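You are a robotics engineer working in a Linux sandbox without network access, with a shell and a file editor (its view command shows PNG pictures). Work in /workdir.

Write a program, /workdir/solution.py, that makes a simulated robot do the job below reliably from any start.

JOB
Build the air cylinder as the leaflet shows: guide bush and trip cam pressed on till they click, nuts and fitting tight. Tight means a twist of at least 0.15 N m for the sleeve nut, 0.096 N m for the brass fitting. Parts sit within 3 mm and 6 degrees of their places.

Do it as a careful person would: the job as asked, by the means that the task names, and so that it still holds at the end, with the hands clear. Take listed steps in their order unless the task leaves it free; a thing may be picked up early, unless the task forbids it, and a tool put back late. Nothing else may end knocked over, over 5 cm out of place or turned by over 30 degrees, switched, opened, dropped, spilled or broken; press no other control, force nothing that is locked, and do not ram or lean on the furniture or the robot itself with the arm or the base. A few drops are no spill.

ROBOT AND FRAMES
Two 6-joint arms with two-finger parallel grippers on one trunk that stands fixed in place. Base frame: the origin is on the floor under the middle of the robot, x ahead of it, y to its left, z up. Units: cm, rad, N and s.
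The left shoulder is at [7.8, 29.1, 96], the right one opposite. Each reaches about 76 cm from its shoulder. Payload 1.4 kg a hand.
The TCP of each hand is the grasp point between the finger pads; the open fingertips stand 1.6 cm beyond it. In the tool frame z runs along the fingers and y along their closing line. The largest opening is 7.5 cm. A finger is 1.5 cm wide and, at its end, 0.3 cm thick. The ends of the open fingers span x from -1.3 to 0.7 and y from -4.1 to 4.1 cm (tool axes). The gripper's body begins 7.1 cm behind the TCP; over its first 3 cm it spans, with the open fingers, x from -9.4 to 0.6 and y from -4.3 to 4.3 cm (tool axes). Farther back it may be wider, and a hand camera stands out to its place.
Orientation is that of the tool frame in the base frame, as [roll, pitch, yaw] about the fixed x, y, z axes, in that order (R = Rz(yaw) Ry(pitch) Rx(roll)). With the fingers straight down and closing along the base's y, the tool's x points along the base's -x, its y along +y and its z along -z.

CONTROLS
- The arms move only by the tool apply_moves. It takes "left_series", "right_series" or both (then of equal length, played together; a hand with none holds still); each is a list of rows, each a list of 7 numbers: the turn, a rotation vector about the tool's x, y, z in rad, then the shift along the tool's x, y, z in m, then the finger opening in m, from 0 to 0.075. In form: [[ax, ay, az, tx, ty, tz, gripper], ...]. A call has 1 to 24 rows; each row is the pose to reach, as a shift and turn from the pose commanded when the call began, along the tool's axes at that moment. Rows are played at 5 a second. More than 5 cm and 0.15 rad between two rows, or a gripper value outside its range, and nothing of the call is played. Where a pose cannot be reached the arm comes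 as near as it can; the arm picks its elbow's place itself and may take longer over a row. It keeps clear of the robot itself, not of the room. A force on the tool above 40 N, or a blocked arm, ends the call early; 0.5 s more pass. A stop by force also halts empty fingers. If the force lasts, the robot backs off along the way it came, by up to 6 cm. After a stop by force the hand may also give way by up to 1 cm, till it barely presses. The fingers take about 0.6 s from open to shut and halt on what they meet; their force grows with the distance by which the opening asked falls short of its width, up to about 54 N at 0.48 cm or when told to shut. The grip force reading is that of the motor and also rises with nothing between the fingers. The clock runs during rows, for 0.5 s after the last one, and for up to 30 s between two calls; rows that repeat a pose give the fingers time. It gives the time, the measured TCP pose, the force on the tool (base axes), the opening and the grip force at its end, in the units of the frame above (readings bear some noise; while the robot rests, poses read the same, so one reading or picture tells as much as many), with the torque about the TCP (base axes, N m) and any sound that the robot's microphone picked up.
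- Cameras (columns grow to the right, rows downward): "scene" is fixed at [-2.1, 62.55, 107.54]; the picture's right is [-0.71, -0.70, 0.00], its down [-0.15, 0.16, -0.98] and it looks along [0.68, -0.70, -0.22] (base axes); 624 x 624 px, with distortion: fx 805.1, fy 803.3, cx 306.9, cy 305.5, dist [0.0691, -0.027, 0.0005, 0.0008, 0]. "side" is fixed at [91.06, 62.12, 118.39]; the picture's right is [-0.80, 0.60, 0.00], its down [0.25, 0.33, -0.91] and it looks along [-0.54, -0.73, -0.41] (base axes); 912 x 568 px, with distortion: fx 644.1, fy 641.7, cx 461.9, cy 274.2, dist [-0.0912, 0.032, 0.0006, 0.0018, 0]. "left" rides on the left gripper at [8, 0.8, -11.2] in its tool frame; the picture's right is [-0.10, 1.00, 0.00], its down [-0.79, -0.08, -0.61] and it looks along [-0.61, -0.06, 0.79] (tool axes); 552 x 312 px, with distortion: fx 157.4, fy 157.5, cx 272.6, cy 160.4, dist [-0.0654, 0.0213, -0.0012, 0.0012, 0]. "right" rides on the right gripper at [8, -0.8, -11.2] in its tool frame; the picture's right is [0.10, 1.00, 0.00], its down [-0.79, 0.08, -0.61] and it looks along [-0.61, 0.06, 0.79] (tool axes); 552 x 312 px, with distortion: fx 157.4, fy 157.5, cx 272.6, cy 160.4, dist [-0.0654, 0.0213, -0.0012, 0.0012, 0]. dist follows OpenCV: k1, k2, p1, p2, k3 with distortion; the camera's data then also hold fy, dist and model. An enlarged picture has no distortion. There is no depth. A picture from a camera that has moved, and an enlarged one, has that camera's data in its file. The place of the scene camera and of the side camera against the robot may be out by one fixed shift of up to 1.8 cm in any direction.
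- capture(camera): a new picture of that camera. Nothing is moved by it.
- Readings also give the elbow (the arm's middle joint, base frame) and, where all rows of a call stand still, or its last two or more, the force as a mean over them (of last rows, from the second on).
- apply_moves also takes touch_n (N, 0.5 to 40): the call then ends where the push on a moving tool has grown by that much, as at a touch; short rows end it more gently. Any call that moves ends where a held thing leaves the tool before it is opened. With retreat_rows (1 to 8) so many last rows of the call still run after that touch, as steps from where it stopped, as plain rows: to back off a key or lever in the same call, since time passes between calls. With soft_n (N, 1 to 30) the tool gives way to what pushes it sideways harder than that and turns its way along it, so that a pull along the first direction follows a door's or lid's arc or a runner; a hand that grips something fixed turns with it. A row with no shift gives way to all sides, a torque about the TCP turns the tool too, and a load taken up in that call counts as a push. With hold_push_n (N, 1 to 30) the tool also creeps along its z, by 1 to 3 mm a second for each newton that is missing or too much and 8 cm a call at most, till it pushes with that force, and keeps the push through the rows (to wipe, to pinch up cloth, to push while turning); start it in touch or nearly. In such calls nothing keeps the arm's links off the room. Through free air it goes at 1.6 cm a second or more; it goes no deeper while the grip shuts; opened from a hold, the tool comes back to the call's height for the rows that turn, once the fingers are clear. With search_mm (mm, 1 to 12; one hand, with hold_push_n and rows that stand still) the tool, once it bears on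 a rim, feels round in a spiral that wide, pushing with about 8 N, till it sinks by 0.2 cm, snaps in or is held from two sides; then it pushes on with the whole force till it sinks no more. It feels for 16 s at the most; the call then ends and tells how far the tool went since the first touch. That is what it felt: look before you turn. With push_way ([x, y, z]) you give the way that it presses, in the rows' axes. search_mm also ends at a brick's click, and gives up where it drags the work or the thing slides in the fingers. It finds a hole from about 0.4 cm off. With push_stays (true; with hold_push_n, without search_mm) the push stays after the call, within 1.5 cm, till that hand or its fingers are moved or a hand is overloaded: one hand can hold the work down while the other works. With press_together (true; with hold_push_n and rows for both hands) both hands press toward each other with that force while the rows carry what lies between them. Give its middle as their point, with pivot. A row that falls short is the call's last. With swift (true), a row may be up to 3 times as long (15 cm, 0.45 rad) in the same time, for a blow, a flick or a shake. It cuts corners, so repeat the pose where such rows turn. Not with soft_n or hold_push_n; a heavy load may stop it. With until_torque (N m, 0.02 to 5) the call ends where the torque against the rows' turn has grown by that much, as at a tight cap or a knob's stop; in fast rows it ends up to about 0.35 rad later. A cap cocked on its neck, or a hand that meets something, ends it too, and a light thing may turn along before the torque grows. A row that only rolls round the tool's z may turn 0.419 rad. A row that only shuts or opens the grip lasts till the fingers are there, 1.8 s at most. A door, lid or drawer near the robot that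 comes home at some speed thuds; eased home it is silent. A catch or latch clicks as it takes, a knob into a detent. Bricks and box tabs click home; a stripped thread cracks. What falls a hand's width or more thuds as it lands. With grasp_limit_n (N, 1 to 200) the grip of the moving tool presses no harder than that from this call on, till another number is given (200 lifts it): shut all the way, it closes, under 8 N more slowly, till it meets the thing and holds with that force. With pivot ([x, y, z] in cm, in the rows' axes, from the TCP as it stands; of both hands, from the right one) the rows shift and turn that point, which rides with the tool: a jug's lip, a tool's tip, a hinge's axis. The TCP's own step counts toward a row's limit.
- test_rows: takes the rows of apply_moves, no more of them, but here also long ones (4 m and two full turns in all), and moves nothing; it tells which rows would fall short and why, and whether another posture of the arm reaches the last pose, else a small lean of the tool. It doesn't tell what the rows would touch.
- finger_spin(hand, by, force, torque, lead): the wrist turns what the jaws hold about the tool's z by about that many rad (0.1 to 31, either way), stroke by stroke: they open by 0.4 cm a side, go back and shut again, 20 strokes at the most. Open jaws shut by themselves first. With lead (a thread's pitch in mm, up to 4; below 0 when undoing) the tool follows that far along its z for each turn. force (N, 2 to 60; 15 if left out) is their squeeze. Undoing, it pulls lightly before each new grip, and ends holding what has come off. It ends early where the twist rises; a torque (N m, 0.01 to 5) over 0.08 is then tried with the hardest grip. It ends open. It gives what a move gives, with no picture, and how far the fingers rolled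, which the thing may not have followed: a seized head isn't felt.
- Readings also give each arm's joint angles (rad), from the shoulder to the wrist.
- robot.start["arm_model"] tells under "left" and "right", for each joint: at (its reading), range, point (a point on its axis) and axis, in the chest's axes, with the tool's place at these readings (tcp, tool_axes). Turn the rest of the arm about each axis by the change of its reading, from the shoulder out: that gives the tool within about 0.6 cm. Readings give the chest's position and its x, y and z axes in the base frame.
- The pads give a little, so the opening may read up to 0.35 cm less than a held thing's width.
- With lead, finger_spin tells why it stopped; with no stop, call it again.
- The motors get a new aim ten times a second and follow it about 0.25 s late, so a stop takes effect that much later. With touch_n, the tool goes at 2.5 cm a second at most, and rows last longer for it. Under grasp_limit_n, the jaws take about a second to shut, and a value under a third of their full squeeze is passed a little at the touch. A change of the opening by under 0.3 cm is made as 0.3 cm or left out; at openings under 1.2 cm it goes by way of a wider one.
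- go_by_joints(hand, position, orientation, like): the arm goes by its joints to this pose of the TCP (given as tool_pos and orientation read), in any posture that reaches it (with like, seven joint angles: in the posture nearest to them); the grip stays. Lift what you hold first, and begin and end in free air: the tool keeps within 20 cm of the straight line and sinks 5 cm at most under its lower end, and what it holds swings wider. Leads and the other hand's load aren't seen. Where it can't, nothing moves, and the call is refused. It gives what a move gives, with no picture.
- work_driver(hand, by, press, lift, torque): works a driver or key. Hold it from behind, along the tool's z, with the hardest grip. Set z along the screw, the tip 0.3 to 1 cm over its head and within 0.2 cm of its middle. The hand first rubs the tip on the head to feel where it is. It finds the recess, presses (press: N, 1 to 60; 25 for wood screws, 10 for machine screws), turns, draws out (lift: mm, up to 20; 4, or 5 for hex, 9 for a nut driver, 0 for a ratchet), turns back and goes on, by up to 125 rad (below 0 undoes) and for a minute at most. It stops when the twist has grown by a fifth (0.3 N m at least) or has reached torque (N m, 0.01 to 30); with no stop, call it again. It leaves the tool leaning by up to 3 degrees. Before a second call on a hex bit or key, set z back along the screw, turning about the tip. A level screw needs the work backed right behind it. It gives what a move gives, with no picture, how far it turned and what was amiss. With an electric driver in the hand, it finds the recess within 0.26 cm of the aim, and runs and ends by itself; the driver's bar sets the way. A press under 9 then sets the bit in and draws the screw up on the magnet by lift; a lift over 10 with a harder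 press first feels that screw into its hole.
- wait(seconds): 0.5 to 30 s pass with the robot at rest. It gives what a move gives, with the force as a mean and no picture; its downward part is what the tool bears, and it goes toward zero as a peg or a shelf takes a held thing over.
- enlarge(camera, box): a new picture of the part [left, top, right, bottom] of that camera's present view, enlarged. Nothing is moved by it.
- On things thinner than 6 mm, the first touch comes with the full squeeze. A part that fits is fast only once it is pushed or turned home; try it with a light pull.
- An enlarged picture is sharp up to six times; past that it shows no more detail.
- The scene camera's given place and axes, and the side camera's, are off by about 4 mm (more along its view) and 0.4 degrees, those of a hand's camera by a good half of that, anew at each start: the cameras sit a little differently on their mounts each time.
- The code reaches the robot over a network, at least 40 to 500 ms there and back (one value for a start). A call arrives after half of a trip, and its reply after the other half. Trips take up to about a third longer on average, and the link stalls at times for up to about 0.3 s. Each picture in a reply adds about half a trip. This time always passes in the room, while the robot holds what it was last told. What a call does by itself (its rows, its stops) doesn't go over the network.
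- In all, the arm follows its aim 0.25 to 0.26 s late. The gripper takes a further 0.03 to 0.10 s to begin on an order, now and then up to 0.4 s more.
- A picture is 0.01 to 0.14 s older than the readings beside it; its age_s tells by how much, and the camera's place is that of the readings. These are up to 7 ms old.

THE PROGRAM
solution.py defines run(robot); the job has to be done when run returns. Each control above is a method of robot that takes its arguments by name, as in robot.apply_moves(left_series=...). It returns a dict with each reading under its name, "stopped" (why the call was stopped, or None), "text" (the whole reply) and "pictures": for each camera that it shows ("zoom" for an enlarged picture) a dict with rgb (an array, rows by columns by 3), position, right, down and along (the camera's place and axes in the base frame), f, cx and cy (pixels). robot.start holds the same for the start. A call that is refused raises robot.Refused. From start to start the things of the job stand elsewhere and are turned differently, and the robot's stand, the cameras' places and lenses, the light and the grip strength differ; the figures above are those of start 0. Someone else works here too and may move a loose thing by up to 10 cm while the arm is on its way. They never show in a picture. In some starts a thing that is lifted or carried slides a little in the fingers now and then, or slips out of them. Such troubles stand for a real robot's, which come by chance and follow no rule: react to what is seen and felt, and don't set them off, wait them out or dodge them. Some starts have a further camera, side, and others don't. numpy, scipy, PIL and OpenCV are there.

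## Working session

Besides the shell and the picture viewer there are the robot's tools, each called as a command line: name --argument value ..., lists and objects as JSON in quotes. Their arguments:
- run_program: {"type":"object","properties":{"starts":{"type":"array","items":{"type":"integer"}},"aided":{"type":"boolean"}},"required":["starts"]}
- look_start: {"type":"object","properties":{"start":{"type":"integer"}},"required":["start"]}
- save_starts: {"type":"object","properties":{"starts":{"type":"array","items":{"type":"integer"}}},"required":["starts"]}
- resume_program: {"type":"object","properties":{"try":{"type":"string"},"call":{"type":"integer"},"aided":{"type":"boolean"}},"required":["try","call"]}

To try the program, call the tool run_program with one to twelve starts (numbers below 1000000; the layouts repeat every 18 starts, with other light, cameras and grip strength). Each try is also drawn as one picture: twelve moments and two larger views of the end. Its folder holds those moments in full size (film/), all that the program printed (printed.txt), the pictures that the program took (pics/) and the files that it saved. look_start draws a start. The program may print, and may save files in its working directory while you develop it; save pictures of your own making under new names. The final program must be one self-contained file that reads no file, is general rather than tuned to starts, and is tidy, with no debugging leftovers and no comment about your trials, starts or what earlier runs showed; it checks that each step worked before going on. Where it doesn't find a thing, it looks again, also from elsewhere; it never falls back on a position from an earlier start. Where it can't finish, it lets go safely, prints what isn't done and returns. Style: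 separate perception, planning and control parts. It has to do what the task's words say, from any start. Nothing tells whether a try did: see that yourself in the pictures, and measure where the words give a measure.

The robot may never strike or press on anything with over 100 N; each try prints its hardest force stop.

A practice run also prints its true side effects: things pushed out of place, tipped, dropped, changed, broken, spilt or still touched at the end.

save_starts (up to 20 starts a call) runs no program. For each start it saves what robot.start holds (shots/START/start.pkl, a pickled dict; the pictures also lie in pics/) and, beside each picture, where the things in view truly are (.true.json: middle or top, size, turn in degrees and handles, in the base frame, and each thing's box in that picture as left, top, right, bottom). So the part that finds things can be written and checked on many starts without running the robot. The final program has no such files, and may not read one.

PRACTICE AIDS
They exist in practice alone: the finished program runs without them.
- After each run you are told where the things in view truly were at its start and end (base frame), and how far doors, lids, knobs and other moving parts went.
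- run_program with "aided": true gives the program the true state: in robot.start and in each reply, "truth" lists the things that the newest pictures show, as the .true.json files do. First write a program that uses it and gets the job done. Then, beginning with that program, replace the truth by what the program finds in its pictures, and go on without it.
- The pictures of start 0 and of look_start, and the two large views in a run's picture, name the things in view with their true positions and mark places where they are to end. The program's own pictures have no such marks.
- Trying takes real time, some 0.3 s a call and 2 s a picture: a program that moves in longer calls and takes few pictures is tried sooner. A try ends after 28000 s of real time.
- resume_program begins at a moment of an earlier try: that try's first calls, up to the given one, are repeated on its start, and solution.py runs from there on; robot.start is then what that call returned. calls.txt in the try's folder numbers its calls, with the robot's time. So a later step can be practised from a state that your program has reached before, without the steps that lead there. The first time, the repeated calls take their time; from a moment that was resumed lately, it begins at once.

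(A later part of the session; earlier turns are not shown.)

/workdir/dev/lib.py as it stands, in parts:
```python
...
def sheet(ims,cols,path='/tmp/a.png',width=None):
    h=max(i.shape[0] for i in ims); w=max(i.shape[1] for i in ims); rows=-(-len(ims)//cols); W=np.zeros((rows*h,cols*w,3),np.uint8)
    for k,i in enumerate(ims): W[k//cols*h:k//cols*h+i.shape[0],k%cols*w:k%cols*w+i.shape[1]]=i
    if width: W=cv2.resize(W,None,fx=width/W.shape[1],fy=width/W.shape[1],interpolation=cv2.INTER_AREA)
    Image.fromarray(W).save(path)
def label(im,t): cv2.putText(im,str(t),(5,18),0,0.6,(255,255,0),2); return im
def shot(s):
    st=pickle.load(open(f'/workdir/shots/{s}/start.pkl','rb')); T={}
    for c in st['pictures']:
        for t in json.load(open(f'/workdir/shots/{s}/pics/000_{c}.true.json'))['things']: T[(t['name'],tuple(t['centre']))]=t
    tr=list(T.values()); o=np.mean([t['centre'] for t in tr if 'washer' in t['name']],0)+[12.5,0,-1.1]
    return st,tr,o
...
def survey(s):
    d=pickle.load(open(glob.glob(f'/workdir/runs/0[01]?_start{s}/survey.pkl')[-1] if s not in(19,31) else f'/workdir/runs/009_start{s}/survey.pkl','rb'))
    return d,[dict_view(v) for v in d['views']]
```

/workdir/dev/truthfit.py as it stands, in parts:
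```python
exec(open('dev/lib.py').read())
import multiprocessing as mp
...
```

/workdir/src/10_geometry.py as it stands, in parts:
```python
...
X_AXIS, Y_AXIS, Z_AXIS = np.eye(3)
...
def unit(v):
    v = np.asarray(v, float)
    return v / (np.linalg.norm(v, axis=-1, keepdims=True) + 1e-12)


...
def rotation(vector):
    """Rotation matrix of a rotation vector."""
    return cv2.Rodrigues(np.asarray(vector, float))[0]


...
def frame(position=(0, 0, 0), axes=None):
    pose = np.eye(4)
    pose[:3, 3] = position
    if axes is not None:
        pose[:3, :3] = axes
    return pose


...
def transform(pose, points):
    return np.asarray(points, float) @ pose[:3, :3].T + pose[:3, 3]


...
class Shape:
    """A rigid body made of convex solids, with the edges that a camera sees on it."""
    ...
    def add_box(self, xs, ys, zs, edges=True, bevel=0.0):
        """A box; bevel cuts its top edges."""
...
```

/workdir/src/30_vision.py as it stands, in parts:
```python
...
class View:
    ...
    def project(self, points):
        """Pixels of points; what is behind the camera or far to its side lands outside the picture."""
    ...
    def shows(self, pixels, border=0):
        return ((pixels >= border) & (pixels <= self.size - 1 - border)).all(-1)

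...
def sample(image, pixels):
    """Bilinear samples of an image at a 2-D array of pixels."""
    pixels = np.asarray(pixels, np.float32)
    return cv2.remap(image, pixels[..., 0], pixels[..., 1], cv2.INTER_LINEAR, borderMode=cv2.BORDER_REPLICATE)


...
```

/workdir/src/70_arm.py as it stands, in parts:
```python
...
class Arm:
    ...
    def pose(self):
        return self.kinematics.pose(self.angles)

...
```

View /tmp/a.png

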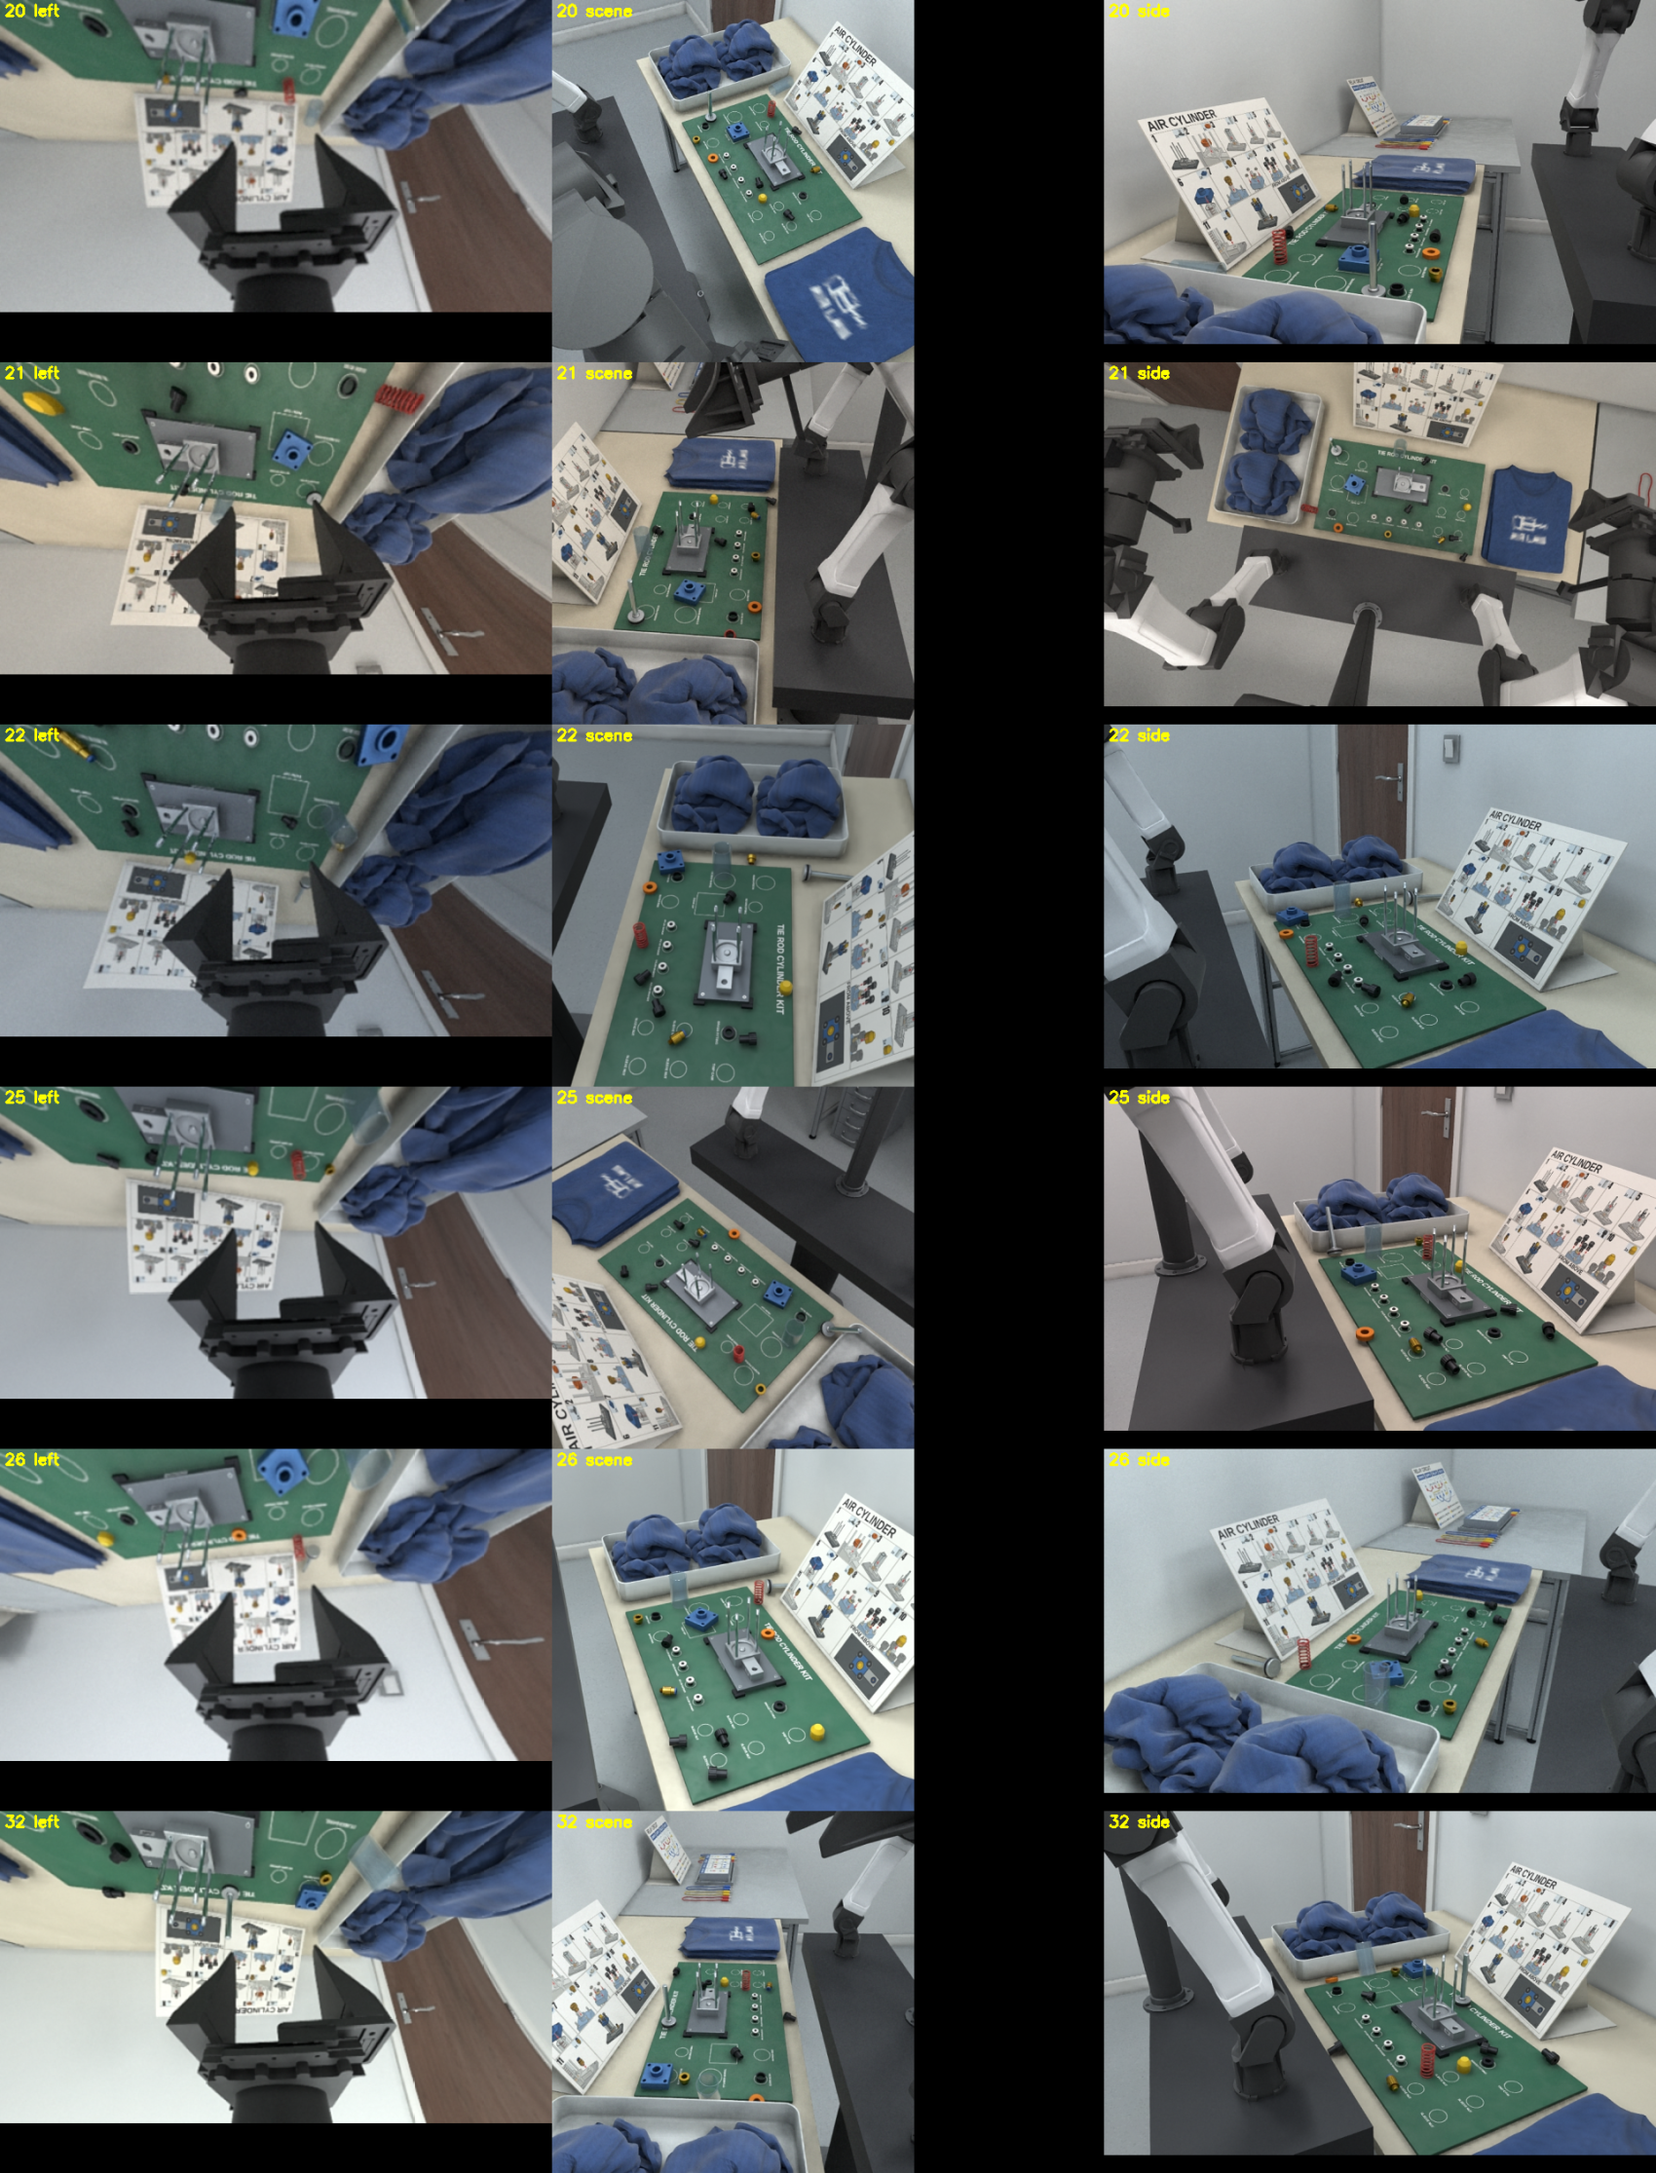

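```bash
cd /workdir && cat > /tmp/v.py <<'E'
exec(open('dev/lib.py').read())
def tray(L,W,H,r=2.5):
    s=Shape(); s.add_box((-L/2,L/2),(0,W),(-.8,H)); return s
def leaflet(w,l,a):
    s=Shape(); c=[(0,-w/2,-.8),(0,w/2,-.8),(l*np.cos(a),w/2,l*np.sin(a)-.8),(l*np.cos(a),-w/2,l*np.sin(a)-.8)]; s.lines=[(c[i],c[i-1]) for i in range(4)]; return s
def ortho(v,z,x0,x1,y0,y1,k):
    xs,ys=np.meshgrid(np.arange(x1,x0,-1/k),np.arange(y1,y0,-1/k),indexing='ij'); im=sample(v.rgb,v.project(np.stack([xs,ys,np.full(xs.shape,z)],-1)))
    for x in range(int(x0//10+1)*10,x1,10): cv2.line(im,(0,int((x1-x)*k)),(im.shape[1],int((x1-x)*k)),(255,0,255),1); cv2.putText(im,str(x),(2,int((x1-x)*k)-2),0,.4,(255,0,255))
    for y in range(int(y0//10+1)*10,y1,10): cv2.line(im,(int((y1-y)*k),0),(int((y1-y)*k),im.shape[0]),(255,0,255),1); cv2.putText(im,str(y),(int((y1-y)*k)+2,10),0,.4,(255,0,255))
    return im
d,V=survey(21); W=[v for v in V if v.distortion.any()]; print(d['origin'],[v.eye for v in W])
ims=[label(ortho(W[-1],z,-50,45,-65,70,6.5),z) for z in (-.8,4.5)]
d,V=survey(22); W=[v for v in V if v.distortion.any()];print([v.eye for v in W])
ims+=[label(ortho(w,4.5,-50,45,-65,70,6.5),'22') for w in W[-2:]]
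sheet(ims,2)
E
python /tmp/v.py
```

```text
[38. -4. 74.] [array([-25.   ,  19.307,  35.004]), array([-4.619, 34.472, 33.001]), array([-15.469,   9.796,  31.004]), array([-24.565, -19.284,  35.088]), array([ -4.181, -37.421,  31.203]), array([-15.439,  -9.856,  31.103]), array([-20.074,  97.687,  84.679]), array([-21.599,   2.975,  98.53 ])]
[array([-21.945,  19.002,  30.907]), array([-3.733, 31.474, 28.026]), array([-15.465,   9.786,  30.985]), array([-21.477, -18.695,  31.012]), array([ -3.853, -31.444,  28.086]), array([-15.587,  -9.722,  30.996]), array([  4.38 , -52.015,  79.214]), array([-38.061, -70.413,  42.022])]
```

View /tmp/a.png

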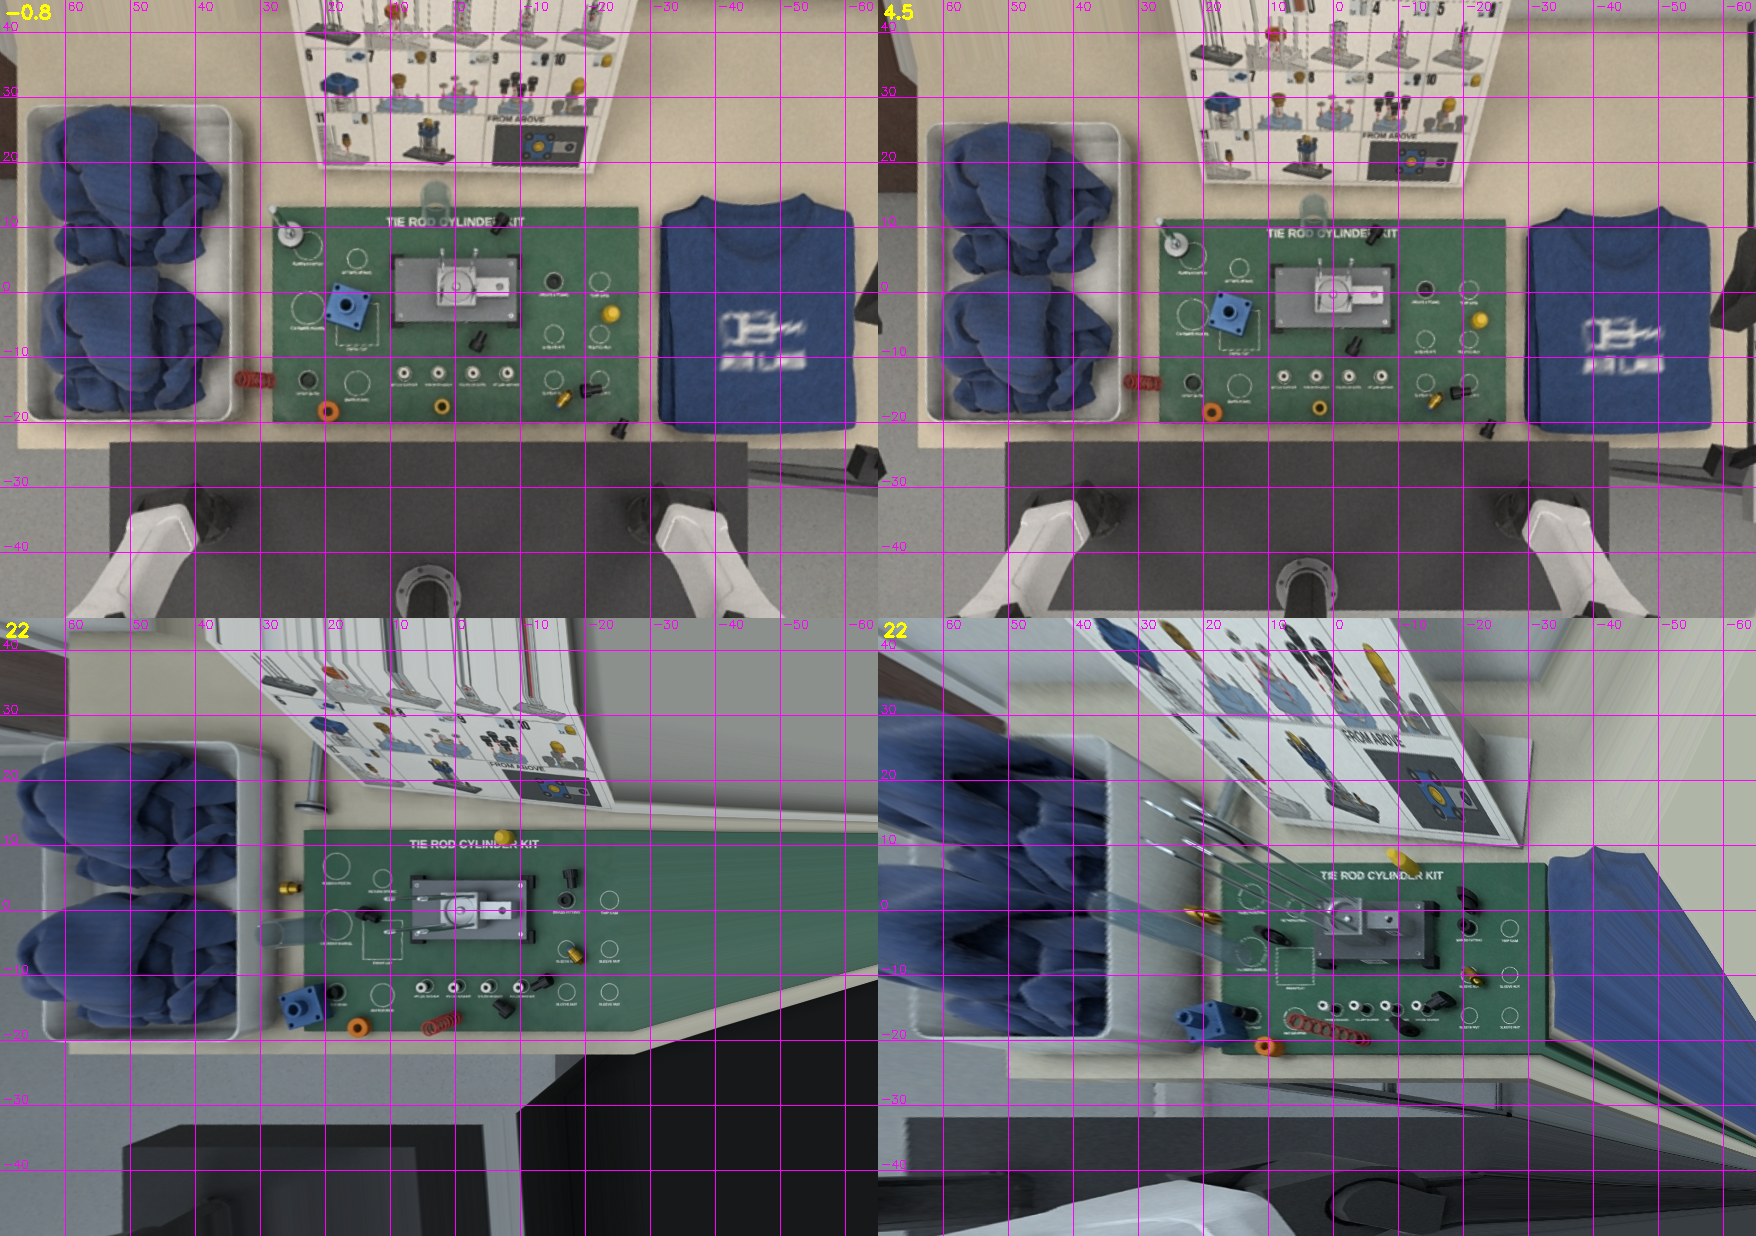

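```bash
cd /workdir && cat > dev/roomfit.py <<'E'
exec(open('dev/lib.py').read())
from scipy.optimize import minimize
def edge_img(v):
    t=cv2.GaussianBlur(v.tone,(0,0),1.0); gx=cv2.Sobel(t,-1,1,0)/8; gy=cv2.Sobel(t,-1,0,1)/8; return gx,gy
def score(V,G,lines,blur=0):
    P=np.vstack([np.linspace(a,b,30) for a,b in lines]); T=np.vstack([np.tile(unit(np.subtract(b,a)),(30,1)) for a,b in lines]); s=0
    for v,(gx,gy,m) in zip(V,G):
        u=v.project(P); t=unit(v.project(P+.01*T)-u); ok=v.shows(u,2)&(sample(m,u[None])[0]<.5)
        g=sample(gx,u[None])[0]*-t[:,1:]+sample(gy,u[None])[0]*t[:,:1]; g=np.sqrt((g**2).mean(1)); s+=(ok*g/(g+4)).sum()
    return s
def bmask(v):
    m=np.zeros(v.rgb.shape[:2],np.float32)
    for sh,p in v.blockers:
        for h in sh.hulls:
            P=transform(p,h.corners)
            if ((P-v.eye)@v.pose[:3,2]).min()>0.6: cv2.fillConvexPoly(m,cv2.convexHull(v.project(P).astype(np.int32)),1)
    return m
def tray(p):
    x,y,a,L,W,H,w=p; F=frame((x,y,0),rotation(Z_AXIS*a/30)); r=3
    l=[((-L/2+r,0,H),(L/2-r,0,H)),((-L/2+r,W,H),(L/2-r,W,H)),((-L/2,r,H),(-L/2,W-r,H)),((L/2,r,H),(L/2,W-r,H)),((-L/2+r,w,-.8),(L/2-r,w,-.8))]
    return [transform(F,q) for q in l]
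def leaf(p):
    x,y,a,w,X,Z,z0=p; F=frame((x,y,0),rotation(Z_AXIS*a/30)); c=[(0,-w/2,z0),(0,w/2,z0),(X,w/2,Z),(X,-w/2,Z)]
    return [transform(F,(c[i],c[i-1])) for i in range(4)]
def shelf(p):
    x,y,z,w,h=p
    return [np.array(q) for q in (((x,y-w/2,z),(x,y+w/2,z)),((x,y-w/2,z-h),(x,y+w/2,z-h)),((x,y-w/2,z),(x-20,y-w/2,z)),((x,y+w/2,z),(x-20,y+w/2,z)))]
rng=np.random.default_rng(0)
def cem(f,m,s,n=300,it=10):
    m=np.array(m,float); s=np.array(s,float); P=m+s*rng.normal(size=(n*4,len(m)))
    for i in range(it):
        S=np.array([f(p) for p in P]); k=np.argsort(-S)[:20]; E=P[k]; P=np.vstack([E,E[rng.integers(0,20,n)]+s*0.6**(i+1)*rng.normal(size=(n,len(m)))])
    return E[0],S[k[0]]
def job(s):
    d,V=survey(s); st,tr,o=shot(s%18); V=[v for v in V if v.distortion.any()]; G=[(*edge_img(v),bmask(v)) for v in V]
    r=[cem(lambda p:score(V,G,tray(p)),(3,31.5,0,46,30,6,.5),(1,1,.5,.5,.5,.7,.4),100), cem(lambda p:score(V,G,leaf(p)),(17.5,0,0,42,14,26,-.6),(1.5,2,1.5,.4,1,1,.2),100),
       cem(lambda p:score(V,G,shelf(p+np.r_[-o,0,0])),(16.3,0,86,86,6),(.7,.7,1,1,1),100)]
    print(s,*[f'{np.round(p,1)} {v:.0f}' for p,v in r],flush=True)
import multiprocessing as mp
with mp.Pool(2) as p: p.map(job,range(18,36))
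E
OMP_NUM_THREADS=1 python dev/roomfit.py | sort
```

```text
18 [ 3.2 32.9  0.3 45.5 29.9  5.2 -0.1] 447 [16.3  3.6 -1.  42.2 15.1 25.7 -0.6] 379 [16.3 -0.5 85.7 85.7  6.3] 122
19 [ 2.7 32.5 -0.2 45.1 30.1  5.3  0.1] 335 [19.1  3.1 -1.6 41.7 14.7 25.8 -0.4] 324 [16.3  0.2 85.6 86.8  6.2] 181
20 [ 2.8 32.5 -0.4 45.2 30.4  5.2 -0.3] 437 [16.8  1.9 -0.3 41.9 14.6 25.8 -0.6] 381 [16.4  0.6 85.8 85.5  6.3] 149
21 [ 3.  32.4  0.  45.2 30.9  5.1  0.3] 356 [19.3 -0.2 -0.7 41.6 14.3 25.7  0. ] 299 [16.4  0.  85.8 86.5  5.8] 258
22 [ 2.8 33.  -0.1 45.3 30.2  5.1  0.8] 412 [13.2 -2.2  0.3 40.9 14.2 26.2 -0.6] 285 [16.3  0.7 85.7 85.3  6.2] 154
23 [ 3.4 33.   0.4 45.7 29.5  5.1 -0.3] 416 [16.2  5.4  0.4 42.  14.9 25.3 -0.4] 339 [16.3 -0.2 85.8 86.3  6.3] 209
24 [ 3.  33.  -0.1 45.4 29.6  5.1 -0.3] 394 [19.8 -2.5 -0.8 41.2 14.4 25.9 -0.3] 351 [16.3  0.5 85.8 85.5  6.2] 156
25 [ 2.8 32.5 -0.1 44.9 30.7  5.2  0.2] 418 [13.1  1.6  0.2 42.7 13.2 26.1 -0.4] 295 [16.3  0.1 85.7 86.7  6.3] 189
26 [ 3.1 32.6 -0.1 45.5 29.2  5.2 -0.5] 389 [18.2 -1.4 -0.9 42.1 14.1 25.3 -0.6] 329 [16.3 -0.3 85.7 86.1  6.3] 191
27 [ 2.8 32.5 -0.4 45.6 30.   5.3 -0.4] 438 [16.   3.5 -0.5 42.4 14.7 25.7 -0.3] 387 [16.3  0.4 85.8 85.7  6.3] 124
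28 [ 3.  32.9  0.1 44.9 29.1  5.2 -0.2] 348 [13.2 -4.   0.1 41.9 14.5 26.5 -0.5] 276 [16.3  0.1 85.7 86.6  6.3] 167
29 [ 3.  32.8  0.2 44.8 30.   5.2  0. ] 428 [19.6 -2.5  1.2 41.7 13.1 25.8 -0.3] 329 [16.3 -0.1 85.7 86.5  6.3] 146
30 [ 3.  32.8 -0.2 45.3 29.9  5.  -0.9] 327 [18.4 -2.7 -0.8 41.8 14.6 25.8 -0.4] 356 [16.9  0.6 86.3 83.9  6.2] 60
31 [ 3.  32.9  0.2 45.1 29.3  5.3 -0.2] 470 [22.6 -2.   2.2 42.3 14.3 25.6 -1.1] 286 [16.3  0.3 85.7 86.7  6.3] 134
32 [ 2.9 32.7 -0.1 45.1 30.2  5.3 -0.1] 399 [13.4  5.9  0.3 42.3 16.4 25.5 -0.7] 284 [16.2 -0.8 85.7 84.8  6.4] 162
33 [ 2.8 32.7 -0.5 45.4 30.1  5.2 -1. ] 378 [13.1  2.3  0.1 41.4 16.1 26.4 -0.4] 287 [16.3  0.3 85.8 85.7  6.5] 216
34 [ 3.1 32.5  0.1 45.4 29.   5.2  0.2] 409 [18.2  6.4  1.4 42.2 13.5 25.3 -0.4] 337 [16.3 -0.  85.7 86.4  6.3] 197
35 [ 2.9 32.5 -0.  45.  30.2  5.2 -0.4] 388 [18.   1.2  1.7 42.1 14.6 25.9 -0.7] 331 [16.3 -1.1 85.7 84.3  6.3] 203
```

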